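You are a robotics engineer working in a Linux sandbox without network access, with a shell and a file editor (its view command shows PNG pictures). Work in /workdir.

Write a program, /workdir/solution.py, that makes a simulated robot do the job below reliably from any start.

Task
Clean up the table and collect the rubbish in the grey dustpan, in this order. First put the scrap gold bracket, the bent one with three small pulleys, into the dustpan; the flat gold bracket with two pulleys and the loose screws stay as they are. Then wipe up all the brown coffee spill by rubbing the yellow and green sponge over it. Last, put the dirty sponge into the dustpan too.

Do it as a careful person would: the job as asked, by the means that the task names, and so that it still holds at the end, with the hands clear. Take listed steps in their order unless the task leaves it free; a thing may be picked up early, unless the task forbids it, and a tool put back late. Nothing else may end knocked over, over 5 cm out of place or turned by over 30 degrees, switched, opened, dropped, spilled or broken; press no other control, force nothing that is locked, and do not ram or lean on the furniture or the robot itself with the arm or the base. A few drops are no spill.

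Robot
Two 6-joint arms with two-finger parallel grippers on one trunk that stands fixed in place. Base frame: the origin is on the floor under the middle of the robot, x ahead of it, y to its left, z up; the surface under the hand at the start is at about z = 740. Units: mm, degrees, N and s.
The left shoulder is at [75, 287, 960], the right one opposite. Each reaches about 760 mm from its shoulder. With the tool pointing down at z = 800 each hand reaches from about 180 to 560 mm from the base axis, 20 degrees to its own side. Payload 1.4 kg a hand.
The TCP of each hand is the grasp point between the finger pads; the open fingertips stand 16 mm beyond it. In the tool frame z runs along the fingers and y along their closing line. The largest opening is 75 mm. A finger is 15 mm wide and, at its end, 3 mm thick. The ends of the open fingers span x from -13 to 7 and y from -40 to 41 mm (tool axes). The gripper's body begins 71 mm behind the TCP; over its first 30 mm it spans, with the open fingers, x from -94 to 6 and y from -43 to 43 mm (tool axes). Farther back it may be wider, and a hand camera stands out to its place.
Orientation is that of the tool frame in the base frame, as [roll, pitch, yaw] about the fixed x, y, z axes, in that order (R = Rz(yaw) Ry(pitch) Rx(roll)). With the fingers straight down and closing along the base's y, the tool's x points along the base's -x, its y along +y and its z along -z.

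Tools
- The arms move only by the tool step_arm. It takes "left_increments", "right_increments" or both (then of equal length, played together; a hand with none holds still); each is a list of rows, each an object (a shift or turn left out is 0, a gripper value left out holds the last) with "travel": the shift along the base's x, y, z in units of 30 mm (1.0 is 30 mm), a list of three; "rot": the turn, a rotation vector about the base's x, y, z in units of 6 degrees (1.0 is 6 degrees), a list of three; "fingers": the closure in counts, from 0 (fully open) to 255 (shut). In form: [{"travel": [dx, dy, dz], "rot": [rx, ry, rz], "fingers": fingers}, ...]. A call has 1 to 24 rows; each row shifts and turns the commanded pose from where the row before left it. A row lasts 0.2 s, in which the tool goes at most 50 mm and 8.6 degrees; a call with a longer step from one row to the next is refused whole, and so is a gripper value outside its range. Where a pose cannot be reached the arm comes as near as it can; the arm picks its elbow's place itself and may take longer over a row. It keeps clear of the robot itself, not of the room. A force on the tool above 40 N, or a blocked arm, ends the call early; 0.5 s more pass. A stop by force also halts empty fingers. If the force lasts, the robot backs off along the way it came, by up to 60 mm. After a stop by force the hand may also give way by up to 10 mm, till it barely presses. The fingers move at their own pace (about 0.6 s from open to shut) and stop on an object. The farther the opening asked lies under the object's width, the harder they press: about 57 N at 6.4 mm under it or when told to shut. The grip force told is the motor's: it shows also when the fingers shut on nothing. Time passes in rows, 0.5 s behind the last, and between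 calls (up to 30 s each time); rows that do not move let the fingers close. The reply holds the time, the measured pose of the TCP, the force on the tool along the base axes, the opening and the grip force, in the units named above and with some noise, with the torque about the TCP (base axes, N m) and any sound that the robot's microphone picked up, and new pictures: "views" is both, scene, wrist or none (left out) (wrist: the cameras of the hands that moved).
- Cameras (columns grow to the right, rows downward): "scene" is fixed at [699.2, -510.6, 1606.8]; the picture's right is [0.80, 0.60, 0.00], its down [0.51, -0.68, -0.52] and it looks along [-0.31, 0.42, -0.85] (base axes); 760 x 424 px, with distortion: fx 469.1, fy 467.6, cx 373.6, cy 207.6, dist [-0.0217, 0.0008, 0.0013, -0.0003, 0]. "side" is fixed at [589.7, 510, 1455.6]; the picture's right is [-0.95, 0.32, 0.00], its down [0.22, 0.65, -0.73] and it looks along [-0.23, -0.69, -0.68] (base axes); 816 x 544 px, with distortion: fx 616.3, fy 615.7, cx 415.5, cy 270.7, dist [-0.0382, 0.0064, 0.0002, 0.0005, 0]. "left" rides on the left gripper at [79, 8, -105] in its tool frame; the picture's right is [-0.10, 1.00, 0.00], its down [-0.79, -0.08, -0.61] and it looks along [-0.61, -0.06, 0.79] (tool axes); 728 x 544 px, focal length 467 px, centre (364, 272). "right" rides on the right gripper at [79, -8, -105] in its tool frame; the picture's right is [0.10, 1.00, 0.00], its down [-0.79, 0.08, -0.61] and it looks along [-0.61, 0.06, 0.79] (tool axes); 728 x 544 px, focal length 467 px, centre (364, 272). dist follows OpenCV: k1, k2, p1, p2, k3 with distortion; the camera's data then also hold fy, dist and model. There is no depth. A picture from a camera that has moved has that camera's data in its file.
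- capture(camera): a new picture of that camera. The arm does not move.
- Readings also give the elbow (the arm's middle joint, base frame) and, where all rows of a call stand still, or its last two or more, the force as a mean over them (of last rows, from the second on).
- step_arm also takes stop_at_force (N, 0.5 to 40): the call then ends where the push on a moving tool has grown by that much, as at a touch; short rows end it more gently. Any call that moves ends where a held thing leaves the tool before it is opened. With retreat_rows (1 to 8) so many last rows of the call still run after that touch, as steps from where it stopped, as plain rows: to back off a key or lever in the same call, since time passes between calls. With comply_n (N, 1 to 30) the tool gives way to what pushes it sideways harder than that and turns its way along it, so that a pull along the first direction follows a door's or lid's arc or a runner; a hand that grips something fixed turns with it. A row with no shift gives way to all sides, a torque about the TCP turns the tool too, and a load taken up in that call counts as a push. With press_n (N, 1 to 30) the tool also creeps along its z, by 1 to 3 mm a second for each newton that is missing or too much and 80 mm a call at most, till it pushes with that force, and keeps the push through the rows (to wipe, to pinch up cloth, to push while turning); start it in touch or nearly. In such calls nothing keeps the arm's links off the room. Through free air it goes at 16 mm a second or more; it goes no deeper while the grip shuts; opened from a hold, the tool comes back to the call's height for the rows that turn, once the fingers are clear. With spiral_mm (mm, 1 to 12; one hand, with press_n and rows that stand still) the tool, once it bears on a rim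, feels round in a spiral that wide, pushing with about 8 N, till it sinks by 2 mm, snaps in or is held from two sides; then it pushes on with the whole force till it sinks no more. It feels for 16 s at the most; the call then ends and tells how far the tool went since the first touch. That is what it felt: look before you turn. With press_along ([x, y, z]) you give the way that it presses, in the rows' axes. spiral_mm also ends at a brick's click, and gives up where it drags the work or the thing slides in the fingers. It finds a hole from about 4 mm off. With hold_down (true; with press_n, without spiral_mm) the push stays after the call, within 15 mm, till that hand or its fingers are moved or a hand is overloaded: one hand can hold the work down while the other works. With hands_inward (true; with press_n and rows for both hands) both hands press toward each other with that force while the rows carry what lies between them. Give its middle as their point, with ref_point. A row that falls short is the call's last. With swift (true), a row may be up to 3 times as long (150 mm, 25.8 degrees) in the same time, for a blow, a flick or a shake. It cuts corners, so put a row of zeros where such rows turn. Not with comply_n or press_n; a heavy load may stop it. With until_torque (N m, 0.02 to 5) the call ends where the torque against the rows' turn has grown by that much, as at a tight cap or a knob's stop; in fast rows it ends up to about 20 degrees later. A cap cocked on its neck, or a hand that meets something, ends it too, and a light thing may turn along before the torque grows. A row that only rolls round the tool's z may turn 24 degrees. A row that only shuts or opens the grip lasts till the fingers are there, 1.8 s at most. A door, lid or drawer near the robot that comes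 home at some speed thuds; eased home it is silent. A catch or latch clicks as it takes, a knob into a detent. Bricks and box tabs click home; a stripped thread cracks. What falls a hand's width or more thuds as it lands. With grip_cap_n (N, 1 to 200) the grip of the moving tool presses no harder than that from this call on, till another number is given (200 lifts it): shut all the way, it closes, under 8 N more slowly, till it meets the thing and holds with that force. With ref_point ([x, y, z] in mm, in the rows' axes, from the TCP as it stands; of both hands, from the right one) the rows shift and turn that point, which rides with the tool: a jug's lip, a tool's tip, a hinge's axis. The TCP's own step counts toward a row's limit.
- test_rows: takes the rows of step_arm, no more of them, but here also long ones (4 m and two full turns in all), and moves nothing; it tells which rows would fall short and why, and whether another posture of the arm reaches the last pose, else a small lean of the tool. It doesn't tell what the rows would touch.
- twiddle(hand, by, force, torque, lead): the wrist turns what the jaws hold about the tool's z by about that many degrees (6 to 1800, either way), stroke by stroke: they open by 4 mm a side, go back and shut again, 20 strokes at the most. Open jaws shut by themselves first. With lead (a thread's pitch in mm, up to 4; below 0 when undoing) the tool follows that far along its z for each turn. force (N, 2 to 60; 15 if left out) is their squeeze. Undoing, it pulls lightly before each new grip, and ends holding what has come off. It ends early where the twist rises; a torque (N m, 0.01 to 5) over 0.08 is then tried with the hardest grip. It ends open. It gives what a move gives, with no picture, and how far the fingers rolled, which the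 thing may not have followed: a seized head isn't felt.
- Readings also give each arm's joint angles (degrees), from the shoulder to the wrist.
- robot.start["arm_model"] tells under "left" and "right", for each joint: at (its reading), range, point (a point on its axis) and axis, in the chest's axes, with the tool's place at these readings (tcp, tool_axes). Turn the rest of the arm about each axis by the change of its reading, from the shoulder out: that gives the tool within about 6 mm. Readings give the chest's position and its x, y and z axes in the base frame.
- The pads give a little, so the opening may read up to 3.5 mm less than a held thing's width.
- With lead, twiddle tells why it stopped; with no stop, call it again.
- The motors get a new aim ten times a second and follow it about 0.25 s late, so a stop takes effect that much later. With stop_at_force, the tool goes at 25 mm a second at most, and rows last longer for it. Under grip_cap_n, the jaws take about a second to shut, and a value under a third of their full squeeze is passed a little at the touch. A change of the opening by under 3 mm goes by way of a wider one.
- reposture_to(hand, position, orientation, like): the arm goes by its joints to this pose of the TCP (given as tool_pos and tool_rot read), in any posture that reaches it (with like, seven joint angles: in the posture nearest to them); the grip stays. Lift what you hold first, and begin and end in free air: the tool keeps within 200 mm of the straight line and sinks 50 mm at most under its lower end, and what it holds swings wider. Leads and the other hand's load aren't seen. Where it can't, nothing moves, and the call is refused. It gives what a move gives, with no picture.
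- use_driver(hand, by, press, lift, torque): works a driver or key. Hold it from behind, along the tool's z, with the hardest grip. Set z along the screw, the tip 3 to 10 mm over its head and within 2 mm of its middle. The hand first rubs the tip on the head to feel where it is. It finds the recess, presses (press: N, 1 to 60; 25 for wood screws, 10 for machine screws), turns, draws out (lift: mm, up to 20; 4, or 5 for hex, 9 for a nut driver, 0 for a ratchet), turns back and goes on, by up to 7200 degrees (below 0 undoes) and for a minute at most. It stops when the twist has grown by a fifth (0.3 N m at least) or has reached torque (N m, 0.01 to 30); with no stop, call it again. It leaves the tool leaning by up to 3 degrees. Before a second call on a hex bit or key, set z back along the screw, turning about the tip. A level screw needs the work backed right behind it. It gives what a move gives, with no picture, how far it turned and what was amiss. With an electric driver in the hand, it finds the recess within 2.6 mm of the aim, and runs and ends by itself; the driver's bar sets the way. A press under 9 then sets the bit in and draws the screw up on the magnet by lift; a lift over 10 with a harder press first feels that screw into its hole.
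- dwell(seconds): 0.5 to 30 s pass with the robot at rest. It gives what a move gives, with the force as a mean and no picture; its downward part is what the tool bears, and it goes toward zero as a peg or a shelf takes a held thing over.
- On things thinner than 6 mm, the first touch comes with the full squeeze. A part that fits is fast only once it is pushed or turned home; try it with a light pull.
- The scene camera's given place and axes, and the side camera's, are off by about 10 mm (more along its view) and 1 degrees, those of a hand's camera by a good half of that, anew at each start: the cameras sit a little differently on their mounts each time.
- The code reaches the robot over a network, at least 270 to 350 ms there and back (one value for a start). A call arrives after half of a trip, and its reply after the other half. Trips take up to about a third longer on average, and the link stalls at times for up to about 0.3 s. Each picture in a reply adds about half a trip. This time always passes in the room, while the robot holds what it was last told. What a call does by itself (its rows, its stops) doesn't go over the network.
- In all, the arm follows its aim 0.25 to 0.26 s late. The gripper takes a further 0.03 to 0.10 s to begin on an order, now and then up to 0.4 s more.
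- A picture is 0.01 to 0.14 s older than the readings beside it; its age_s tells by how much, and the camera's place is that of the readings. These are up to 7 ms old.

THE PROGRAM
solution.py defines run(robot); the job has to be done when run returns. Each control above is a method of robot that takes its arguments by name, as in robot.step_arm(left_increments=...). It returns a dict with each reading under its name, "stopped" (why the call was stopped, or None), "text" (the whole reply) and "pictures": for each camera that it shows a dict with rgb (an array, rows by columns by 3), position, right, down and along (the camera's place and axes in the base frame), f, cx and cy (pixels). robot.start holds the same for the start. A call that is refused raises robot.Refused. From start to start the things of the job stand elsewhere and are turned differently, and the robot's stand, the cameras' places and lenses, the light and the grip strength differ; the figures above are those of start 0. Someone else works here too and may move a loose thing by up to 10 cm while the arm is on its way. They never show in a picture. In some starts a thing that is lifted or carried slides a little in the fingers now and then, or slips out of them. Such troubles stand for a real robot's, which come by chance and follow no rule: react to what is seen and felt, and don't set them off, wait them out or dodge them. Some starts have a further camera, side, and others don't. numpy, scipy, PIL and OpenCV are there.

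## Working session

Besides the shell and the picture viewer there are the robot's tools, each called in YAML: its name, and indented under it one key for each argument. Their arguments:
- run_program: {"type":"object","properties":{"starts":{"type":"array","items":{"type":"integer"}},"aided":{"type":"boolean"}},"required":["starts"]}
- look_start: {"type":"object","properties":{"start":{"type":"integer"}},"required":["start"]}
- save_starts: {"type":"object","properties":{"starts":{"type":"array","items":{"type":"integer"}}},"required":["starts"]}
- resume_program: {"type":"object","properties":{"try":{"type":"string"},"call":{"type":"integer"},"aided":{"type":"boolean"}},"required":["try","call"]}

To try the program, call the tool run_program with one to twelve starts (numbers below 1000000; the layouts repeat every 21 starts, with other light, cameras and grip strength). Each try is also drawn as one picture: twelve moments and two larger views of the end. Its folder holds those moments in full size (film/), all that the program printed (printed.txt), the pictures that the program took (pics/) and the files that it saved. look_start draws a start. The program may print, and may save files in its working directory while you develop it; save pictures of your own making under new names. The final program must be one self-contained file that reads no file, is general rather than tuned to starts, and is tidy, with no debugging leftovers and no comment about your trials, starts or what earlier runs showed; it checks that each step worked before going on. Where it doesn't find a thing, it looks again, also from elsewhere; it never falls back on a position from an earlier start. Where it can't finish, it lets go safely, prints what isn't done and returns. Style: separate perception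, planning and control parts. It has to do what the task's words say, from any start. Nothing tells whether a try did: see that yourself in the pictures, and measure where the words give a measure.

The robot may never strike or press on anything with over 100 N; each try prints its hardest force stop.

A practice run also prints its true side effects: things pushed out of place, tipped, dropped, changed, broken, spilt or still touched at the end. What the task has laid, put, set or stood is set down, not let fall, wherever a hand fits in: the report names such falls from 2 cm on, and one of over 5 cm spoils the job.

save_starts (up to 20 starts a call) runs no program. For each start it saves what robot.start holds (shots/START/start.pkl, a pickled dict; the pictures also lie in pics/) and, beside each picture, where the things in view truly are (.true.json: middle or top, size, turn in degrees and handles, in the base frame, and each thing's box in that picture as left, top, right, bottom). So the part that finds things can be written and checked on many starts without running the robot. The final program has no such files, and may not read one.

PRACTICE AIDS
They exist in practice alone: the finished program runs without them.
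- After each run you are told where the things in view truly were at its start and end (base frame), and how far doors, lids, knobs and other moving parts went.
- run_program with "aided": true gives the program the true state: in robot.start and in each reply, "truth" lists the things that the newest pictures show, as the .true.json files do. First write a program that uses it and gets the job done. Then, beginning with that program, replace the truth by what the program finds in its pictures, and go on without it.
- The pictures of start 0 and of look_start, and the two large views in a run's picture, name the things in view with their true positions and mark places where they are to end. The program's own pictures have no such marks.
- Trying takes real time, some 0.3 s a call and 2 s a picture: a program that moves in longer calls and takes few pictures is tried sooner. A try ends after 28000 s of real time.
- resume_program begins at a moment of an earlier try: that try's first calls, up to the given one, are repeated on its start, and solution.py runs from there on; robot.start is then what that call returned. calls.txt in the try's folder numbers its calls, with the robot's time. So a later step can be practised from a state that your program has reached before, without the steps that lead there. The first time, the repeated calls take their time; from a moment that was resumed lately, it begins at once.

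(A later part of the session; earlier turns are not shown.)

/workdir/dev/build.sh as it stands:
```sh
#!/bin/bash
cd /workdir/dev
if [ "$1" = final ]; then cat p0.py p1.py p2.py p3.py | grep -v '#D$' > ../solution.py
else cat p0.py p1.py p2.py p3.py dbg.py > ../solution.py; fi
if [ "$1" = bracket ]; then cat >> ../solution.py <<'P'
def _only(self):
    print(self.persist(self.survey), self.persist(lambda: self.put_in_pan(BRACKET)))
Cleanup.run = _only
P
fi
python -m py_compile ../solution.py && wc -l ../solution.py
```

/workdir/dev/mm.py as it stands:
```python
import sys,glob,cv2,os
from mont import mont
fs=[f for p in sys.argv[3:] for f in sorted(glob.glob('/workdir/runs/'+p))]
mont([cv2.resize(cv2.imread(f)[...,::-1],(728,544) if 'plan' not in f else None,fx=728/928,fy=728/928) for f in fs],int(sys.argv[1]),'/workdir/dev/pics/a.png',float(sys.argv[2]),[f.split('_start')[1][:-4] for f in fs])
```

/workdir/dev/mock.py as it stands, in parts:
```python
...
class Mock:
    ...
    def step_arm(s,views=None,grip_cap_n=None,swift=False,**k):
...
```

```bash
cd /workdir/dev; sed -n 1,232p p2.py
```

```text
# --------------------------------------------------------------------------------------------------
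# Planning
# --------------------------------------------------------------------------------------------------

def pads_on_middle(thing, poses, _opening):
    """Moves poses, without lifting them, to grip a thing's middle; gives them with their costs."""
    poses = poses.shifted((thing.centre - poses.position - poses.rotation @ PAD_MIDDLE) * LEVEL)
    top = thing.centre + thing.size[2] / 2 * UP
    return poses.shifted(poses.centring_shift(top)), 200 * poses.rotation[:, 2, 1] ** 2


def pads_on_tube(bracket, poses, opening):
    """Moves poses to grip as much of the bracket's tube as they can clear of its pulleys."""
    tube, _, *others = bracket.parts()
    end, outward = tube[4:].mean(axis=0), heading(bracket.yaw)
    rise = poses.tip_rise(opening - TUBE_WIDTH)
    poses = poses.shifted((end - poses.position) * LEVEL - rise)
    for _ in range(5):
        fouling = poses.pad_depth(np.vstack(others)).max(axis=1) + PULLEY_CLEARANCE
        poses = poses.shifted(np.outer(fouling, outward))
        poses = poses.shifted(poses.centring_shift(end))
    unit = combinations(np.linspace(0, 1, 20), [0, 1], np.linspace(0, 1, 10))
    walls = tube[0] + unit @ (tube[[4, 2, 1]] - tube[0])
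    held = np.mean(poses.pad_depth(walls - PULLEY_CLEARANCE * outward) > 0, axis=1)
    return poses.shifted(rise), 0.2 / (held + 0.02) ** 3


@dataclass(frozen=True)
class Grip:
    """A family of ways to set the fingers round a thing."""

    place_pads: Callable
    skews: range      # angles between the thing's length and the finger pads
    slants: range     # slopes of the closing line
    pitches: range    # leans of the fingers about the closing line
    opening: float    # of the fingers before they close
    tolerance: float  # of their place along the pads
    cost: float = 0.0


@dataclass(frozen=True)
class Kind:
    """How one kind of thing is recognised, gripped and laid in the dustpan."""

    name: str
    find: Callable
    least_width: float  # of its outline
    tip_height: float   # of the fingertips over the table while they grip
    squeeze: float      # the opening asked while it is held, as a share of its width
    pan_places: tuple   # offsets from the dustpan's middle line
    grips: tuple
    may_cling: bool = False


BRACKET = Kind(
    "bracket", find_brackets, BENT_WIDTH, tip_height=0.0, squeeze=0.0, pan_places=(-56, 56),
    grips=(Grip(pads_on_tube, range(1), range(-35, 36, 7), range(-12, 43, 6),
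                opening=40.0, tolerance=3.5),
           Grip(pads_on_middle, range(-36, 37, 12), range(-16, 17, 8), range(-10, 46, 5),
                opening=56.0, tolerance=6.0, cost=6.0),
           Grip(pads_on_middle, range(-90, 90, 10), range(-16, 17, 8), range(0, 49, 12),
                opening=FULL_OPENING, tolerance=6.0, cost=45.0)),
    may_cling=True)
SPONGE = Kind(
    "sponge", find_sponges, 0.0, tip_height=7.0, squeeze=0.56, pan_places=(-40, -20, 0, 20, 40),
    grips=(Grip(pads_on_middle, range(1), range(-8, 9, 4), range(-6, 31, 6),
                opening=FULL_OPENING, tolerance=10.0),))


class Reach:
    """The postures of one arm: azimuth, then pitch, swing and roll of the wrist."""

    def __init__(self, base):
        self.base = base

    @staticmethod
    def rotation(azimuth, pitch=0.0, swing=0.0, roll=0.0):
        angles = np.stack(np.broadcast_arrays(azimuth, -pitch, swing, roll), axis=-1)
        return turn("ZYX", angles[..., :3]) @ turn("XYZ", angles[..., 1:] * UP) @ FINGERS_DOWN

    def azimuth(self, point):
        return bearing(point - self.base)

    def posture(self, pose):
        azimuth = self.azimuth(pose.position + pose.rotation @ WRIST)
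        frame = self.rotation(azimuth) @ FINGERS_DOWN
        wrist = np.swapaxes(frame, -1, -2) @ pose.rotation @ FINGERS_DOWN
        pitch, swing, roll = Rotation.from_matrix(wrist).as_euler("YXZ", degrees=True).T
        return np.array([azimuth, -pitch, swing, roll])

    def slack(self, pose):
        """About how many mm are left before the arm is stretched or a joint is at its stop."""
        azimuth, pitch, swing, roll = self.posture(pose)
        wrist = pose.position + pose.rotation @ WRIST
        out = apart(wrist, self.base) - SHOULDER_OFFSET - WRIST_LINK * np.sin(np.radians(pitch))
        up = wrist[..., 2] - self.base[2] + WRIST_LINK * np.cos(np.radians(pitch))
        span = np.hypot(out, up)
        cosine = (span ** 2 + FOREARM ** 2 - UPPER_ARM ** 2) / (2 * span * FOREARM)
        forearm = np.degrees(np.arctan2(up, out) - np.arccos(np.clip(cosine, -1, 1)))
        angles = [69 - np.abs(azimuth), 87 - np.abs(76.2 + forearm - pitch), 75 - np.abs(swing),
                  116 - np.abs(roll)]
        return np.min([510 - span, out - 120, 3 * np.min(angles, axis=0)], axis=0)

    def strain(self, *poses):
        """The cost of working at these poses; infinite where one is out of reach."""
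        slack = np.min([self.slack(pose) for pose in poses], axis=0)
        return np.where(slack < 2, np.inf, np.maximum(30 - slack, 0) ** 2 / 25)

    def drawn_in(self, pose):
        """The pose, moved toward the shoulder if it is out of reach."""
        inward = -heading(self.posture(pose)[0])
        options = (pose.shifted(distance * inward) for distance in range(0, 100, 4))
        return next((option for option in options if self.slack(option) > 0), pose)


class Terrain:
    """How high the things on the bench reach, with sloping margins round them."""

    def __init__(self, pan, clutter, things=(), with_handle=True):
        points = BENCH.points()
        walls = pan.heights(points, with_handle) if pan else np.full(BENCH.shape, PAN_HANDLE_TOP)
        loose = clutter & ~grown(walls > 0, 3)
        self.solids = walls + CLUTTER_HEIGHT * grown(opened(loose, 6), 2) * (walls == 0)
        # A cord is too fine to be seen whole; it may run on beside whatever is seen.
        self.fringes = CORD_HEIGHT * grown(loose, SNAG_GAP / BENCH.cell)
        heights = walls + CLUTTER_HEIGHT * loose
        for thing in things:
            heights = np.maximum(heights, thing.size[2] * (thing.inside(points) > 0))
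        heights = cv2.dilate(np.float32(heights), disc(1))
        for step in range(10):
            neighbours = disc(1) if step % 2 else np.ones((3, 3), np.uint8)
            heights = np.maximum(heights, cv2.dilate(heights, neighbours) - 2 * BENCH.cell)
        self.heights, self.clutter = heights, points[clutter]

    def snag(self, thing):
        """The direction from a thing's middle to what lies against it; it fades with the gap."""
        gaps = -thing.inside(self.clutter)
        near = self.clutter[gaps < SNAG_GAP]
        if len(near) < 7:
            return np.zeros(3)
        return heading(bearing(near.mean(axis=0) - thing.centre)) * (1 - gaps.min() / SNAG_GAP)

    def depth(self, pose, body, least=0.0):
        """How deep points of the tool dip into the terrain, which is taken as at least so high."""
        points = pose.to_base(body)
        heights = np.maximum(BENCH.sample(self.heights, points), least)
        return np.max(TABLE_Z + heights - points[..., 2], axis=-1)

    def hindrance(self, pose, opening):
        """The cost of closing the fingers where a wall, a bulky thing or perhaps a cord is."""
        swept = [finger_points(width, side) for width in np.arange(opening, 0, -5)
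                 for side in (-1, 1)]
        points = pose.to_base(np.vstack(swept))
        solid, fringe = (np.max(TABLE_Z + BENCH.sample(layer, points) - points[..., 2], axis=-1)
                         for layer in (self.solids, self.fringes))
        return 100 * (solid > 10) + np.maximum(fringe, 0)


@dataclass
class Grasp:
    """A pose of the hand round a thing that rests on the bench."""

    kind: Kind
    grip: Grip
    thing: Thing
    pose: Pose
    cost: float = 0.0

    @property
    def squeezed(self):
        return self.kind.squeeze * self.thing.size[1]

    def load(self):
        return self.pose.to_tool(self.thing.points(5))

    def poses_for(self, centres, yaws):
        """The hand's poses when the thing is stood at these places with these directions."""
        turns = turn("XYZ", np.multiply.outer(yaws - self.thing.yaw, UP))
        shifts = (centres - self.thing.centre) * LEVEL
        return self.pose.turned(turns, self.thing.centre).shifted(shifts)

    def moved(self, centre, yaw, cost=0.0):
        thing = replace(self.thing, centre=at_height(centre, self.thing.centre[2]), yaw=yaw)
        return replace(self, thing=thing, pose=self.poses_for(centre, yaw), cost=cost)


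def visiting_strain(reach, pose):
    """The cost of coming down to a pose, touching the bench there and leaving again."""
    return reach.strain(pose.shifted(-15 * UP), pose.shifted(25 * UP), pose.drawn_back(70))


def plan_grasps(reach, kind, thing, terrain, failures=()):
    """The grasps that an arm can reach, from the cheapest on; those like a failed one cost more."""
    line_of_sight = np.outer(np.linspace(0.3, 0.9, 7), CAMERA)
    grasps = []
    for grip in kind.grips:
        offset, flip, slant, pitch = combinations(grip.skews, [0, 180], grip.slants, grip.pitches).T
        angles = np.column_stack([thing.yaw + offset + flip, slant, -pitch])
        poses = Pose(np.zeros_like(angles), turn("ZXY", angles) @ FINGERS_DOWN)
        body = hand_points(grip.opening)
        poses.position[:, 2] = TABLE_Z + kind.tip_height - poses.to_base(body)[..., 2].min(axis=1)
        poses, costs = grip.place_pads(thing, poses, grip.opening)
        costs += grip.cost + 0.008 * (pitch - 6) ** 2 + 0.015 * slant ** 2 + 0.25 * np.abs(offset)
        costs += np.maximum(terrain.depth(poses, body) + kind.tip_height, 0)
        costs += 0.3 * np.maximum(terrain.depth(poses, line_of_sight), 0)
        costs += visiting_strain(reach, poses) + terrain.hindrance(poses, grip.opening)
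        # The end that is not held swings as the fingers close, and would drag a cord along.
        costs -= 0.9 * (poses.position - thing.centre) @ terrain.snag(thing)
        for failed in failures:
            alike = np.linalg.norm(poses.rotation - failed.pose.rotation, axis=(1, 2)) < 0.3
            costs += (failed.grip == grip) * (3.0 + 4.0 * alike)
        grasps += [Grasp(kind, grip, thing, poses[index], costs[index])
                   for index in np.flatnonzero(np.isfinite(costs))]
    return sorted(grasps, key=lambda grasp: grasp.cost)


def plan_set_downs(reach, grasp, places, terrain):
    """The ways to stand a held thing at one of the places, from the cheapest on."""
    index, yaws = combinations(range(len(places)), range(-180, 180, 15)).T
    centres = places[np.int32(index)]
    poses = grasp.poses_for(centres, grasp.thing.yaw + yaws)
    body = np.vstack([hand_points(grasp.grip.opening), grasp.load()])
    costs = visiting_strain(reach, poses) + 0.01 * np.abs(reach.posture(poses)[3])
    strays = [(0 * UP, 1.0)] + [(14 * heading(yaw), 0.3) for yaw in range(0, 360, 90)]
    for stray, weight in strays:
        costs += weight * np.maximum(terrain.depth(poses.shifted(stray), body) - PAN_FLOOR, 0)
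    return [grasp.moved(centres[index], grasp.thing.yaw + yaws[index], costs[index])
            for index in np.argsort(costs)[:60] if np.isfinite(costs[index])]


def pan_places(pan, kind):
    return pan.to_base(combinations([38, 28, 46], kind.pan_places, [0]))
```

```bash
cd /workdir/dev; ls; ls bak; grep -n "FORCE\|PINCH\|CORD\|SNAG\|TUBE\|PULLEY" p0.py; ls ../runs | wc -l; ls ../runs | sed 's/_start.*//' | uniq -c | tr '\n' ' '
```

```text
b1.py
b2.py
b3.py
bak
base.py
body.txt
bs.sh
build.sh
c1.py
c2.py
c3.py
camerr.py
cord.py
cross.py
dbg.py
drop.py
e.py
e1.py
e2.py
e3.py
e4.py
e5.py
e6.py
e7.py
e8.py
ed.py
ends.py
ends2.py
f1.py
f2.py
f3.py
g1.py
g10.py
g11.py
g12.py
g13.py
g14.py
g15.py
g16.py
g17.py
g18.py
g19.py
g2.py
g20.py
g21.py
g22.py
g23.py
g24.py
g25.py
g26.py
g27.py
g28.py
g29.py
g3.py
g30.py
g31.py
g32.py
g4.py
g5.py
g6.py
g7.py
g8.py
g9.py
hr.sh
lib.py
mk.sh
mm.py
mock.py
mont.py
mw.sh
nt.sh
overview.py
p0.py
p1.py
p2.py
p3.py
pan.py
pics
rp.py
s1.py
s2.py
s3.py
sight.pkl
sp.py
t.py
t2.py
t3.py
t4.py
t5.py
t6.py
t7.py
t8.py
tr.sh
trace.txt
v.py
v1.py
v2.py
v3.py
w.py
z.py
v012
v015
v017
v021
v023
v025
v032
v049
v051
v052
v055
v057
v060
v068
v069
v078
v080
45:BRACKET_PULLEYS = ((-1, -9, 16), (-21, -5, 4))
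46:PULLEY_RADIUS, TUBE_WIDTH = 7.2, 8.5
49:CLUTTER_HEIGHT, CORD_HEIGHT = 22.0, 15.0
58:PINCH_STEP = 5.0
60:PULLEY_CLEARANCE = 4.0
61:SNAG_GAP = 22.0
73:PINCH_FORCE, GRIP_FORCE = 6.0, 25.0
292
      1 003       2 004       2 005       1 006       2 007       4 008       4 009       1 010       3 011       5 012      10 013       6 014       4 015       4 016       4 017       5 018       1 019       1 020       4 021       6 022       6 023       3 024       7 025       1 026       1 027       1 028       8 029       1 030       1 031       6 032       1 033       1 034       1 035       1 036       1 037       1 038       1 039       1 040       1 041       1 042       4 043       3 044       9 045       1 046       1 047       1 048       8 049       1 050       8 051      12 052       6 053       2 054      12 055       1 056      12 057       1 058       1 059       8 060       4 061       1 062       1 063       1 064       1 065       1 066       1 067      12 068      12 069      12 070       1 071       1 072       1 073       1 074       1 075       1 076       1 077      12 078       9 079      12 080 
```

```bash
cd /workdir/dev; python - <<'E'
from PIL import Image
ims=[Image.open(f'../runs/080_start197/pics/{n}_right.png') for n in ('036','071')]
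print(ims[0].size)
a=ims[0].crop((214,150,514,390)).resize((900,720),Image.LANCZOS)
b=ims[1].crop((214,80,514,320)).resize((900,720),Image.LANCZOS)
c=Image.new('RGB',(1800,720)); c.paste(a,(0,0)); c.paste(b,(900,0)); c.save('pics/a.png')
E
```

```text
(728, 544)
```

View /workdir/dev/pics/a.png

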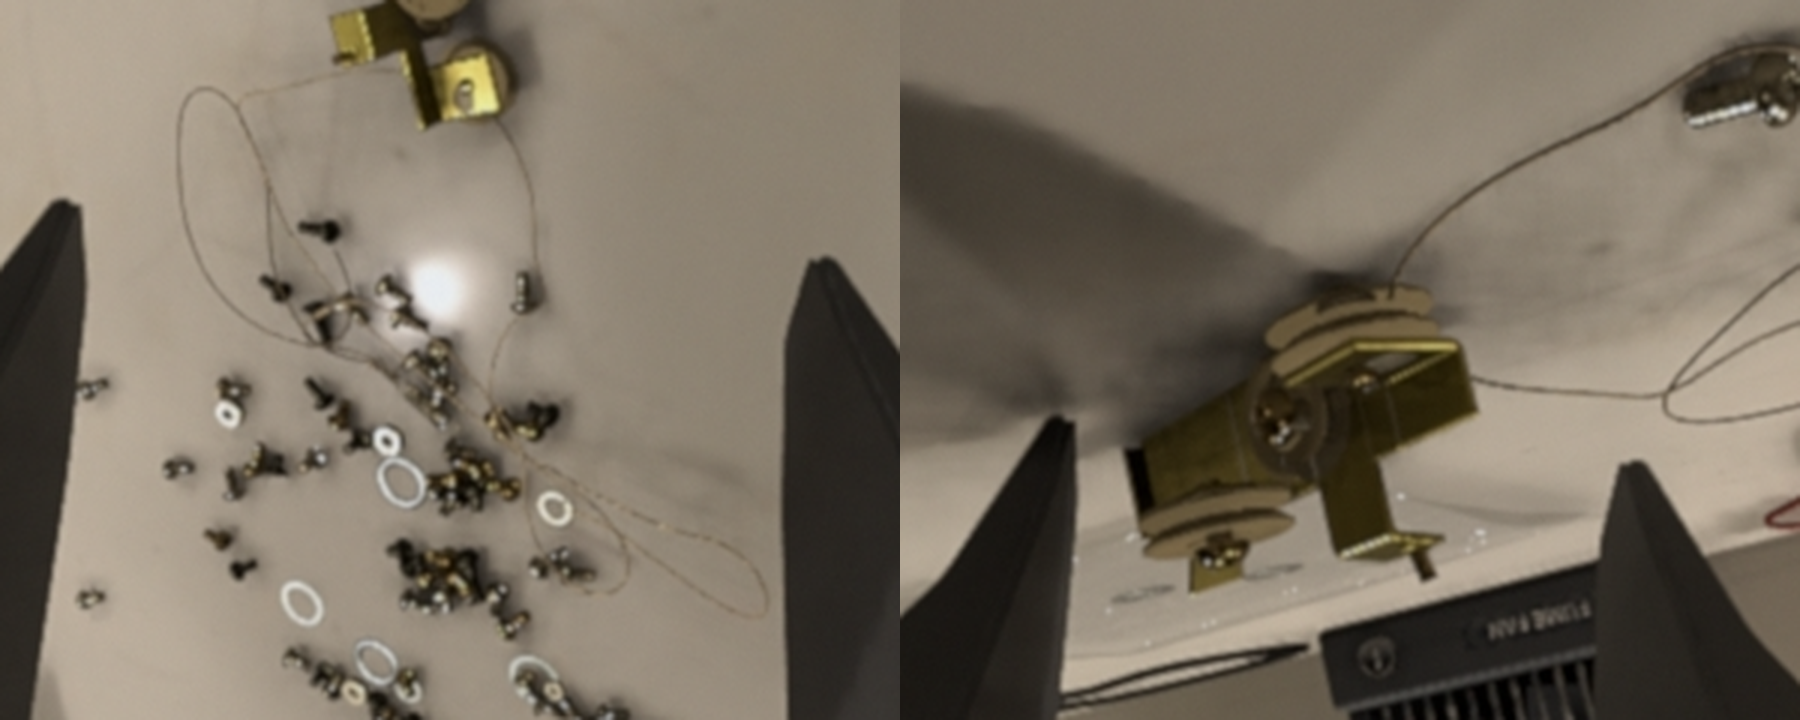

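```bash
cd /workdir; cat > solution.py <<'E'
import numpy as np
def show(tag, r):
    print(tag, 't', r['t'], 'pos', r['right_tool_pos'], 'rot', r['right_tool_rot'], 'w', r['right_width'], 'gf', r['right_grip_force'], 'F', r['right_ft_force'], r.get('stopped'))
    for th in r.get('truth') or []:
        s = str(th)
        if 'corner' in s or 'cord' in s: print('   ', s[:260])
def run(robot):
    show('start', robot.start)
    r = robot.step_arm(right_increments=[{}], views='both'); show('look', r)
    r = robot.step_arm(right_increments=[{'fingers':255},{},{},{}], grip_cap_n=25.0, views='wrist'); show('grip', r)
E
```

```text
(no output)
```

resume_program:
  try: "080_start197"
  call: 58
  aided: true

```text
start 197: the simulator could not run this start; take another
```

```bash
cd /workdir; cat > solution.py <<'E'
import numpy as np
def show(tag, r):
    print(tag, 't', r['t'], 'pos', r['right_tool_pos'], 'rot', r['right_tool_rot'], 'w', r['right_width'], 'gf', r['right_grip_force'], 'F', r['right_ft_force'], r.get('stopped'), flush=True)
    for th in r.get('truth') or []:
        s = str(th)
        if 'corner' in s or 'cord' in s: print('   ', s[:260], flush=True)
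def run(robot):
    show('start', robot.start)
    for w in (51,46,41,36,31):
        r = robot.step_arm(right_increments=[{'fingers':int(255*(1-w/75))}], grip_cap_n=6.0, views='wrist'); show('w%d'%w, r)
E
```

```text
(no output)
```

resume_program:
  try: "080_start197"
  call: 57
  aided: true

```text
start 197: the program ran to its end; ended at 108 s after 5 calls; force stops 0; side effects: dial cord long is still touched; dust sponge was laid on the spill, not wiped over it; picture: runs/082_start197/film.png
truly, at the start (base frame, mm): three pulley bracket middle [677.0, -112.0, 753.0], turned -44.0 degrees; dustpan middle [445.0, -232.0, 772.0], turned -90.0 degrees; sponge middle [432.0, 188.0, 756.0]; dial cord pulley middle [620.0, 122.0, 749.0], turned to -0.0 degrees (shut 0.0, open 360.0); 13 mm flat washer middle [623.0, 29.0, 740.0], turned -39.0 degrees; two pulley bracket middle [630.0, 110.0, 746.0], turned -90.0 degrees; dial pointer carriage middle [638.0, 79.0, 747.0], turned -86.0 degrees
truly, at the end (base frame, mm): three pulley bracket middle [678.0, -106.0, 753.0], turned -41.0 degrees; dustpan middle [445.0, -232.0, 772.0], turned -90.0 degrees; sponge middle [432.0, 188.0, 756.0]; dial cord pulley middle [671.0, -110.0, 756.0], turned to -0.1 degrees (shut 0.0, open 360.0); dial cord pulley middle [675.0, -101.0, 747.0], turned to -0.1 degrees (shut 0.0, open 360.0); dial cord pulley middle [663.0, -91.0, 744.0], turned to 39.6 degrees (shut 0.0, open 360.0); 6 mm pan head screw middle [651.0, -59.0, 742.0], turned -11.0 degrees; 8 mm pan head screw middle [692.0, -54.0, 742.0], turned -72.0 degrees; 6 mm pan head screw middle [672.0, -48.0, 742.0], turned 72.0 degrees; snapped dial cord middle [650.0, -46.0, 754.0]; snapped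 dial cord middle [703.0, -48.0, 749.0]; 6 mm pan head screw middle [668.0, -43.0, 742.0], turned 88.0 degrees; 6 mm pan head screw middle [681.0, -40.0, 742.0], turned 58.0 degrees; 5 mm pan head screw middle [660.0, -39.0, 742.0], turned 15.0 degrees; 5 mm pan head screw middle [664.0, -34.0, 742.0], turned 73.0 degrees; 6 mm pan head screw middle [701.0, -36.0, 742.0], turned -92.0 degrees
truly, parts that move: dial cord pulley turns from 0 (shut) to 360 (open) degrees: -0 at the start, -0 to -0 on the way, -0 at the end; dial cord pulley turns from 0 (shut) to 360 (open) degrees: -0 at the start, -0 to -0 on the way, -0 at the end; dial cord pulley turns from 0 (shut) to 360 (open) degrees: -0 at the start, -0 to -0 on the way, -0 at the end; dial cord pulley turns from 0 (shut) to 360 (open) degrees: 1.7 at the start, 1.7 to 1.7 on the way, 1.7 at the end; dial cord pulley turns from 0 (shut) to 360 (open) degrees: 0 at the start, 0 to 0 on the way, 0 at the end; receiver volume knob turns from 0 (shut) to 270 (open) degrees: 0 at the start, 0 to 0 on the way, 0 at the end; receiver band knob turns from 0 (shut) to 120 (open) degrees: 0 at the start, 0 to 0 on the way, 0 at the end; parts scale tare button slides from 0 (shut) to 2 (open) mm: -0 at the start, -0 to -0 on the way, -0 at the end
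0, -18.0, 764.0], [575.0, -44.0, 754.0], [684.0, -91.0, 752.0]], 'top_z': 764.0}
w36 t 106.9 pos [674.9, -103.4, 766.5] rot [156.2, 44.1, 138.4] w 37.0 gf 0.1 F [-3.8, -2.1, 3.1] None
    {'name': 'sponge', 'centre': [432.0, 188.0, 756.0], 'corners': [[483.0, 206.0, 743.0], [396.0, 228.0, 743.0], [381.0, 170.0, 743.0], [468.0, 148.0, 757.0]], 'top_z': 772.0}
    {'name': 'dial cord pulley', 'centre': [670.0, -112.0, 756.0], 'moves': 'turns', 'axis': [0.01, 0.0, 1.0], 'pivot': [670.0, -112.0, 754.0], 'now': 0.0, 'shut_open': [0.0, 360.0]}
    {'name': 'dial cord pulley', 'centre': [675.0, -103.0, 747.0], 'moves': 'turns', 'axis': [-0.86, -0.51, 0.01], 'pivot': [676.0, -102.0, 747.0], 'now': -0.1, 'shut_open': [0.0, 360.0]}
    {'name': 'dial cord pulley', 'centre': [663.0, -92.0, 744.0], 'moves': 'turns', 'axis': [-0.01, 0.0, -1.0], 'pivot': [663.0, -92.0, 746.0], 'now': 24.1, 'shut_open': [0.0, 360.0]}
    {'name': 'snapped dial cord', 'centre': [700.0, -49.0, 750.0], 'corners': [[721.0, -70.0, 752.0], [676.0, -30.0, 742.0], [676.0, -30.0, 742.0], [716.0, -78.0, 750.0]], 'top_z': 755.0}
    {'name': 'snapped dial cord', 'centre': [647.0, -47.0, 753.0], 'corners': [[710.0, -77.0, 758.0], [611.0, -19.0, 763.0], [577.0, -43.0, 751.0], [689.0, -90.0, 752.0]], 'top_z': 763.0}
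w31 t 108.1 pos [674.3, -103.9, 764.7] rot [156.3, 44.1, 138.5] w 30.6 gf 0.1 F [-7.0, -2.7, 2.5] None
    {'name': 'sponge', 'centre': [432.0, 188.0, 756.0], 'corners': [[483.0, 206.0, 743.0], [396.0, 228.0, 743.0], [381.0, 170.0, 743.0], [468.0, 148.0, 757.0]], 'top_z': 772.0}
    {'name': 'dial cord pulley', 'centre': [671.0, -110.0, 756.0], 'moves': 'turns', 'axis': [0.0, 0.0, 1.0], 'pivot': [671.0, -110.0, 754.0], 'now': -0.1, 'shut_open': [0.0, 360.0]}
    {'name': 'dial cord pulley', 'centre': [675.0, -101.0, 747.0], 'moves': 'turns', 'axis': [-0.84, -0.54, 0.0], 'pivot': [677.0, -100.0, 747.0], 'now': -0.1, 'shut_open': [0.0, 360.0]}
    {'name': 'dial cord pulley', 'centre': [663.0, -91.0, 744.0], 'moves': 'turns', 'axis': [0.0, 0.0, -1.0], 'pivot': [663.0, -91.0, 746.0], 'now': 39.6, 'shut_open': [0.0, 360.0]}
    {'name': 'snapped dial cord', 'centre': [650.0, -46.0, 754.0], 'corners': [[712.0, -80.0, 756.0], [616.0, -16.0, 765.0], [582.0, -39.0, 754.0], [690.0, -92.0, 751.0]], 'top_z': 765.0}
    {'name': 'snapped dial cord', 'centre': [703.0, -48.0, 749.0], 'corners': [[723.0, -65.0, 753.0], [677.0, -30.0, 742.0], [677.0, -30.0, 742.0], [719.0, -76.0, 751.0]], 'top_z': 754.0}
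```

```bash
cd /workdir/dev; ./build.sh final >/dev/null; cmp ../solution.py bak/v080/final.py && echo restored; grep -v "sponge\|dial cord pulley" ../runs/082_start197/printed.txt | cut -c1-200; python mm.py 3 0.8 '082_start197/pics/*_right.png'; cat cord.py | head -60
```

```text
restored
start t 99.6 pos [673.1, -104.6, 768.4] rot [156.7, 43.8, 138.6] w 56.0 gf 0.4 F [-5.0, -1.9, 4.0] None
    {'name': 'snapped dial cord', 'centre': [700.0, -48.0, 748.0], 'corners': [[720.0, -70.0, 753.0], [676.0, -29.0, 742.0], [676.0, -29.0, 742.0], [716.0, -78.0, 750.0]], 'top_z': 754.0}
    {'name': 'snapped dial cord', 'centre': [647.0, -46.0, 751.0], 'corners': [[710.0, -75.0, 749.0], [613.0, -18.0, 762.0], [581.0, -36.0, 764.0], [678.0, -93.0, 746.0]], 'top_z': 764.0}
w51 t 101.6 pos [674.7, -103.4, 767.8] rot [156.1, 44.1, 138.3] w 52.0 gf 0.0 F [-7.4, -2.0, 3.4] None
    {'name': 'snapped dial cord', 'centre': [700.0, -48.0, 748.0], 'corners': [[720.0, -70.0, 753.0], [676.0, -29.0, 742.0], [676.0, -29.0, 742.0], [716.0, -78.0, 750.0]], 'top_z': 754.0}
    {'name': 'snapped dial cord', 'centre': [647.0, -46.0, 751.0], 'corners': [[710.0, -75.0, 749.0], [613.0, -18.0, 762.0], [581.0, -36.0, 764.0], [678.0, -93.0, 746.0]], 'top_z': 764.0}
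w46 t 103.7 pos [675.1, -103.0, 767.9] rot [155.9, 44.1, 138.2] w 47.3 gf 0.1 F [-0.9, -0.3, 2.5] None
    {'name': 'snapped dial cord', 'centre': [700.0, -48.0, 748.0], 'corners': [[720.0, -70.0, 753.0], [676.0, -29.0, 742.0], [676.0, -29.0, 742.0], [716.0, -78.0, 750.0]], 'top_z': 754.0}
    {'name': 'snapped dial cord', 'centre': [647.0, -46.0, 751.0], 'corners': [[710.0, -75.0, 749.0], [613.0, -18.0, 762.0], [581.0, -36.0, 764.0], [678.0, -93.0, 746.0]], 'top_z': 764.0}
w41 t 104.9 pos [675.2, -103.5, 767.7] rot [156.0, 44.1, 138.3] w 41.2 gf 0.1 F [-1.6, -0.6, 2.0] None
    {'name': 'snapped dial cord', 'centre': [700.0, -49.0, 750.0], 'corners': [[720.0, -67.0, 753.0], [676.0, -30.0, 742.0], [676.0, -30.0, 742.0], [716.0, -78.0, 750.0]], 'top_z': 755.0}
    {'name': 'snapped dial cord', 'centre': [645.0, -47.0, 754.0], 'corners': [[709.0, -75.0, 759.0], [610.0, -18.0, 764.0], [575.0, -44.0, 754.0], [684.0, -91.0, 752.0]], 'top_z': 764.0}
w36 t 106.9 pos [674.9, -103.4, 766.5] rot [156.2, 44.1, 138.4] w 37.0 gf 0.1 F [-3.8, -2.1, 3.1] None
    {'name': 'snapped dial cord', 'centre': [700.0, -49.0, 750.0], 'corners': [[721.0, -70.0, 752.0], [676.0, -30.0, 742.0], [676.0, -30.0, 742.0], [716.0, -78.0, 750.0]], 'top_z': 755.0}
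    {'name': 'snapped dial cord', 'centre': [647.0, -47.0, 753.0], 'corners': [[710.0, -77.0, 758.0], [611.0, -19.0, 763.0], [577.0, -43.0, 751.0], [689.0, -90.0, 752.0]], 'top_z': 763.0}
w31 t 108.1 pos [674.3, -103.9, 764.7] rot [156.3, 44.1, 138.5] w 30.6 gf 0.1 F [-7.0, -2.7, 2.5] None
    {'name': 'snapped dial cord', 'centre': [650.0, -46.0, 754.0], 'corners': [[712.0, -80.0, 756.0], [616.0, -16.0, 765.0], [582.0, -39.0, 754.0], [690.0, -92.0, 751.0]], 'top_z': 765.0}
    {'name': 'snapped dial cord', 'centre': [703.0, -48.0, 749.0], 'corners': [[723.0, -65.0, 753.0], [677.0, -30.0, 742.0], [677.0, -30.0, 742.0], [719.0, -76.0, 751.0]], 'top_z': 754.0}
_pu = Cleanup.pick_up
def _cord(arm, tag):
    T = arm.robot.capture(camera=arm.side).get("truth") or []
    print(tag, [(np.round(t["centre"]).astype(int).tolist(), t.get("yaw")) for t in T if t["name"] in ("three pulley bracket", "snapped dial cord")][:2], arm.opening, end=' | ')
_pi = Arm.pinch
def _pinch(arm, o): _pi(arm, o); _cord(arm, 'pinch')
Arm.pinch = _pinch
def _pick(self, arm, g):
    print(g.grip.opening, Rotation.from_matrix(g.pose.rotation @ FINGERS_DOWN).as_euler('ZXY', degrees=True), end=' | '); _pu(self, arm, g); _cord(arm, 'up')
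Cleanup.pick_up = _pick
```

View /workdir/dev/pics/a.png

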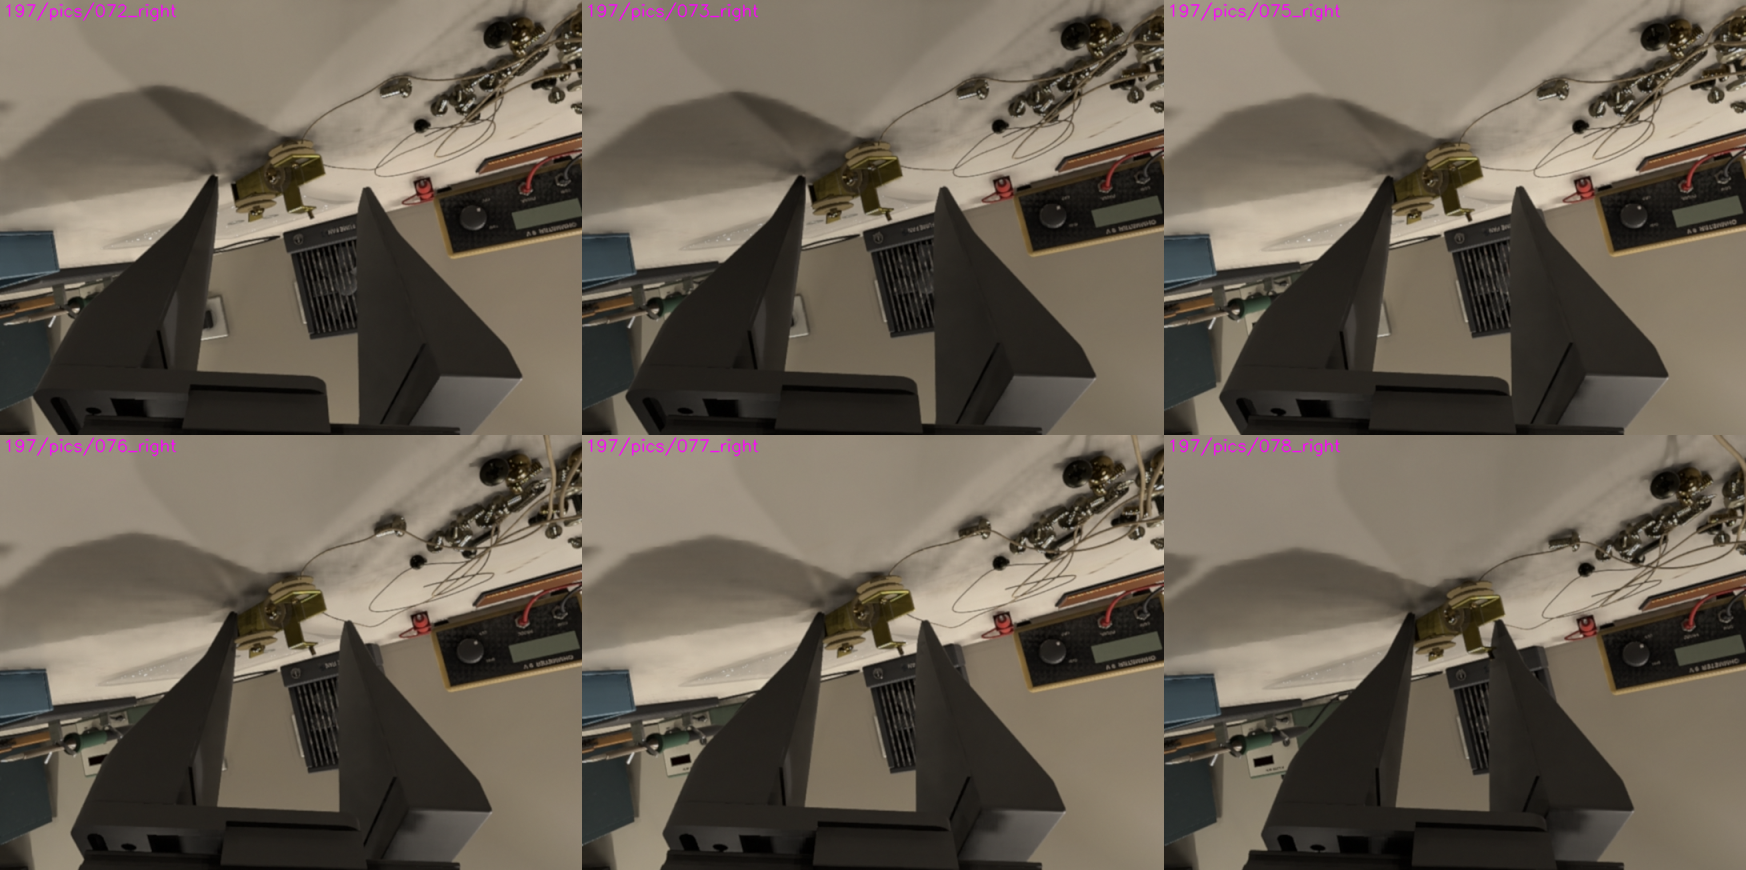

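```bash
cd /workdir/dev; for d in ../runs/*; do s=${d##*start}; if [ $((s % 21)) = 8 ]; then echo $d $(ls $d/pics | grep right.png | tr '\n' ' ' | cut -c1-200); fi; done; cat dbg.py | head -120; cat mk.sh; cat build.sh
```

```text
../runs/005_start8 000_right.png
../runs/012_start8 000_right.png 018_right.png 021_right.png 023_right.png 026_right.png 034_right.png 040_right.png 051_right.png 055_right.png 058_right.png 078_right.png 157_right.png 179_right.png 184_right.png 196_
../runs/016_start8 000_right.png 018_right.png 021_right.png 023_right.png 026_right.png 034_right.png 040_right.png 051_right.png 055_right.png 061_right.png 086_right.png
../runs/018_start8 000_right.png 018_right.png 021_right.png 023_right.png 026_right.png 034_right.png 039_right.png 050_right.png 054_right.png 066_right.png 070_right.png 081_right.png 089_right.png 095_right.png 105_
../runs/019_start8 082_right.png 083_right.png 084_right.png
../runs/021_start29 000_right.png 018_right.png 021_right.png 023_right.png 026_right.png 034_right.png 039_right.png 050_right.png 055_right.png 058_right.png 076_right.png
../runs/029_start71 000_right.png 018_right.png 021_right.png 023_right.png 026_right.png 034_right.png 039_right.png 050_right.png 055_right.png 059_right.png 079_right.png 151_right.png 175_right.png 179_right.png 191_
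../runs/032_start29 000_right.png 018_right.png 021_right.png 023_right.png 026_right.png 036_right.png 041_right.png 053_right.png 058_right.png 061_right.png 082_right.png
../runs/032_start8 000_right.png 018_right.png 021_right.png 024_right.png 026_right.png 036_right.png 041_right.png 052_right.png 056_right.png 068_right.png
../runs/044_start29 000_right.png 018_right.png 021_right.png 023_right.png 026_right.png 036_right.png 041_right.png 052_right.png 056_right.png 068_right.png
../runs/044_start50 000_right.png 018_right.png 021_right.png 023_right.png 026_right.png 036_right.png 042_right.png 053_right.png 057_right.png 068_right.png 073_right.png 076_right.png 097_right.png
../runs/044_start71 000_right.png 018_right.png 021_right.png 023_right.png 026_right.png 036_right.png 041_right.png 052_right.png
../runs/049_start92 000_right.png 018_right.png 021_right.png 024_right.png 026_right.png 036_right.png 041_right.png 052_right.png 057_right.png 060_right.png 075_right.png 077_right.png 083_right.png 152_right.png 180_
../runs/052_start1016 000_right.png 018_right.png 021_right.png 023_right.png 026_right.png 036_right.png 041_right.png 052_right.png 057_right.png 060_right.png 078_right.png 082_right.png 088_right.png 156_right.png 177_
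../runs/057_start113 000_right.png 018_right.png 021_right.png 023_right.png 026_right.png 036_right.png 041_right.png 054_right.png 058_right.png 071_right.png 076_right.png 079_right.png 098_right.png 102_right.png 107_
../runs/058_start113 072_right.png 075_right.png 077_right.png 079_right.png 081_right.png
../runs/059_start113 073_right.png 079_right.png 081_right.png 083_right.png 085_right.png
../runs/060_start113 000_right.png 018_right.png 021_right.png 023_right.png 026_right.png 036_right.png 041_right.png 054_right.png 057_right.png 060_right.png 062_right.png 064_right.png 085_right.png 088_right.png 093_
../runs/060_start20000 000_right.png 018_right.png 021_right.png 023_right.png 026_right.png 036_right.png 042_right.png 055_right.png 058_right.png 061_right.png 063_right.png 065_right.png 086_right.png 089_right.png 095_
../runs/060_start20021 000_right.png 018_right.png 021_right.png 023_right.png 026_right.png 036_right.png 042_right.png 055_right.png 058_right.png 061_right.png 063_right.png 065_right.png 084_right.png 089_right.png 094_
../runs/060_start20042 000_right.png 018_right.png 021_right.png 023_right.png 026_right.png 036_right.png 041_right.png 054_right.png 058_right.png 071_right.png 074_right.png 078_right.png 080_right.png 082_right.png 099_
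../runs/060_start20063 000_right.png 018_right.png 021_right.png 023_right.png 026_right.png 035_right.png 040_right.png 053_right.png 056_right.png 059_right.png 061_right.png 064_right.png 080_right.png 083_right.png 088_
../runs/060_start20084 000_right.png 018_right.png 021_right.png 024_right.png 026_right.png 036_right.png 041_right.png 054_right.png 057_right.png 060_right.png 062_right.png 064_right.png 085_right.png 089_right.png 094_
../runs/060_start20105 000_right.png 018_right.png 021_right.png 023_right.png 026_right.png 036_right.png 041_right.png 054_right.png 057_right.png 060_right.png 062_right.png 065_right.png 084_right.png 087_right.png 092_
../runs/060_start20126 000_right.png 018_right.png 021_right.png 024_right.png 026_right.png 036_right.png 042_right.png 055_right.png 058_right.png 062_right.png 063_right.png 066_right.png 082_right.png 086_right.png 091_
../runs/069_start134 000_right.png 018_right.png 021_right.png 023_right.png 026_right.png 036_right.png 041_right.png 054_right.png 059_right.png 062_right.png 081_right.png 085_right.png 091_right.png 166_right.png 190_
../runs/070_start155 000_right.png 018_right.png 021_right.png 023_right.png 026_right.png 036_right.png 041_right.png 054_right.png 059_right.png 062_right.png 079_right.png 081_right.png 087_right.png 159_right.png 184_
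../runs/079_start176 000_right.png 018_right.png 021_right.png 023_right.png 026_right.png 036_right.png 041_right.png 054_right.png 059_right.png 062_right.png 082_right.png 084_right.png 091_right.png 165_right.png 189_
../runs/080_start197 000_right.png 018_right.png 021_right.png 024_right.png 026_right.png 036_right.png 041_right.png 054_right.png 058_right.png 071_right.png
../runs/081_start197
../runs/082_start197 072_right.png 073_right.png 075_right.png 076_right.png 077_right.png 078_right.png


import os, pickle, time, traceback
np.set_printoptions(precision=1, suppress=True, linewidth=250)
_TR = open('trace.txt', 'w'); _TRUTH = {}; _N = [0, 0]; _LOG = []
_NAMES = {'bracket': 'three pulley bracket', 'sponge': 'sponge', 'pan': 'dustpan'}
def note(*a):
    print('#', *[round(float(x), 2) if isinstance(x, (float, np.floating)) else x for x in a], file=_TR, flush=True)
def trace(arm, rows, options):
    r = arm.reply; s, w = arm.command.way_to(arm.reading)
    extra = [l for l in r['text'].split('\n') if not l.startswith(('t:', 'left_', 'right_', 'chest', 'truth')) and 'allow a turn' not in l]
    print(_N[1], arm.side[0], 't', r['t'], 'n', len(rows), 'p', arm.reading.position, 'e', s, w, 'f', arm.read('ft_force'), 'w', arm.opening, arm.read('grip_force'), 'sl %.0f' % arm.reach.slack(arm.command), r['stopped'] or '', ' | '.join(extra)[:300], file=_TR, flush=True)
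def _save(tag, im):
    _N[0] += 1; cv2.imwrite('d%03d_%s.jpg' % (_N[0], tag), np.ascontiguousarray(im[..., ::-1]))
_vi = View.__init__
def _init(self, picture, *a, **k):
    _vi(self, picture, *a, **k); self.rgb = np.asarray(picture['rgb'], np.uint8)
View.__init__ = _init
def _yaw(t):
    if 'yaw' in t: return t['yaw']
    if 'corners' not in t: return 0
    k = np.array(t['corners'], float); e = max([k[1] - k[0], k[2] - k[1]], key=lambda v: np.hypot(*v[:2])); return np.degrees(np.arctan2(e[1], e[0]))
def check(name, thing, tag='', view=None, arm=None):
    t = _TRUTH.get(_NAMES[name]); e = ''
    if t and thing is not None:
        c = thing.origin if name == 'pan' else thing.centre
        e = ('err', c - t['centre'], 'yaw', round(float(skew(thing.yaw, _yaw(t)))))
    if t and arm: e = ('in hand', arm.pose.to_tool(np.array(t['centre'])), 'thought', arm.grasp.pose.to_tool(arm.grasp.thing.centre))
    note('check', name, tag, thing and (getattr(thing, 'centre', getattr(thing, 'origin', 0)), round(float(thing.yaw)), np.array(getattr(thing, 'size', 0)), bool(getattr(thing, 'whole', 1))), *e)
    if view is not None:
        im = view.rgb.copy(); im[cv2.morphologyEx(view.visible, cv2.MORPH_GRADIENT, disc(1)) > 0] = (0, 90, 255)
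        if thing is not None and thing.shape:
            for q in thing.parts(): cv2.polylines(im, [cv2.convexHull(np.int32(view.project(q)))], True, (255, 0, 0))
        elif thing is not None:
            for k in (0, 1): cv2.polylines(im, [np.int32(view.project(thing.points()[np.array([0, 2, 6, 4]) + k]))], True, (255, 0, 0))
        _save(name + '_' + tag.split()[0], im)
def show_grasp(job, arm, g):
    note('plan', arm.side, g.kind.name, 'open', g.grip.opening, 'cost', g.cost, 'at', g.pose.position, 'posture', arm.reach.posture(g.pose), 'zxy', Rotation.from_matrix(g.pose.rotation @ FINGERS_DOWN).as_euler('ZXY', degrees=True), 'thing yaw', g.thing.yaw, 'slack', arm.reach.slack(g.pose))
    H = job.terrain(without=g.kind).heights; im = cv2.resize(np.dstack([np.uint8(255 - H * 3.5)] * 3), None, fx=2, fy=2)
    for P, col in ((g.pose.to_base(hand_points(g.grip.opening)), None), (g.thing.points(5), (0, 160, 0))):
        for p in P[np.argsort(-P[:, 2])]:
            u = (p[:2] - BENCH.low) / BENCH.cell * 2; h = int(np.clip((p[2] - TABLE_Z) * 4, 0, 255))
            cv2.circle(im, (int(u[1]), int(u[0])), 1, col or (255 - h, 0, h), -1)
    _save('plan', im[::-1, ::-1])
def show_stains(view, spill, stains, share):
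    note('stains', len(stains), share); im = view.rgb.copy()
    cv2.polylines(im, [np.int32(view.project(spill.centre + (spill.outline - spill.centre) * 1.3))], True, (0, 0, 255))
    for u in np.int32(view.project(stains[::7])): cv2.circle(im, tuple(map(int, u)), 0, (255, 0, 0))
    _save('stains', im)
def _safe(f):
    def g(*a, **k):
        try: f(*a, **k)
        except Exception as e: print('hook', f.__name__, repr(e))
    return g
trace, check, show_grasp, show_stains = map(_safe, (trace, check, show_grasp, show_stains))
class _Robot:
    def __init__(s, r): s.r = r; s.start = r.start; s.Refused = r.Refused; s._t(r.start)
    def _t(s, o):
        for t in o.get('truth') or []: _TRUTH[t['name']] = t
        if 'left_width' in o: s.last = o
        if o.get('pictures'): _LOG.append((_N[1], {k: v for k, v in {**s.last, **o}.items() if k != 'text'}))
        _N[1] += 1
        return o
    def step_arm(s, **k): return s._t(s.r.step_arm(**k))
    def reposture_to(s, **k): note('resync'); return s._t(s.r.reposture_to(**k))
    def capture(s, **k): return s._t(s.r.capture(**k))
def final_look(job):
    try:
        arm = job.arms[0 if job.arms[1].grasp else 1]; view = arm.eye.view(job.shoot(arm, job.spill.centre, 260)); view.hide(job.pan.parts(), 8)
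        st, share = find_stains(view, job.spill); note('final stains', len(st), share); _save('final', view.rgb)
        if len(st): print('FINAL STAINS', len(st))
    except Exception as e: print('final look', repr(e))
_run = run
def run(robot):
    if len(robot.start.get('pictures') or {}) < 3:
        robot.start['pictures'] = {}
        for n in ('side', 'scene', 'left', 'right'):
            with suppress(robot.Refused): robot.start['pictures'].update(robot.capture(camera=n)['pictures'])
    try: _run(_Robot(robot))
    except Exception: traceback.print_exc(file=_TR); raise
    finally:
        _TR.flush()
        for _, o in _LOG: o['pictures'] = {n: dict(c, rgb=cv2.imencode('.png', np.asarray(c['rgb']))[1]) for n, c in o['pictures'].items()}
        pickle.dump(_LOG, open('log.pkl', 'wb'))
#!/bin/bash
cd /workdir/dev; printf '%s\n' "$@" | OMP_NUM_THREADS=1 xargs -P2 -I{} sh -c 'python mock.py {} 2>&1 | uniq -c | sed "s,^ *1 ,,;s,^ *,," | cut -c1-150 | sed "s/Done: the bracket.*/DONE/" | tr "\n" "|" > /tmp/mk_{}.txt; echo >> /tmp/mk_{}.txt'; for a in "$@"; do cat /tmp/mk_$a.txt; done
rm -rf /tmp/mock*
#!/bin/bash
cd /workdir/dev
if [ "$1" = final ]; then cat p0.py p1.py p2.py p3.py | grep -v '#D$' > ../solution.py
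else cat p0.py p1.py p2.py p3.py dbg.py > ../solution.py; fi
if [ "$1" = bracket ]; then cat >> ../solution.py <<'P'
def _only(self):
    print(self.persist(self.survey), self.persist(lambda: self.put_in_pan(BRACKET)))
Cleanup.run = _only
P
fi
python -m py_compile ../solution.py && wc -l ../solution.pyls: cannot access '../runs/081_start197/pics': No such file or directory
```

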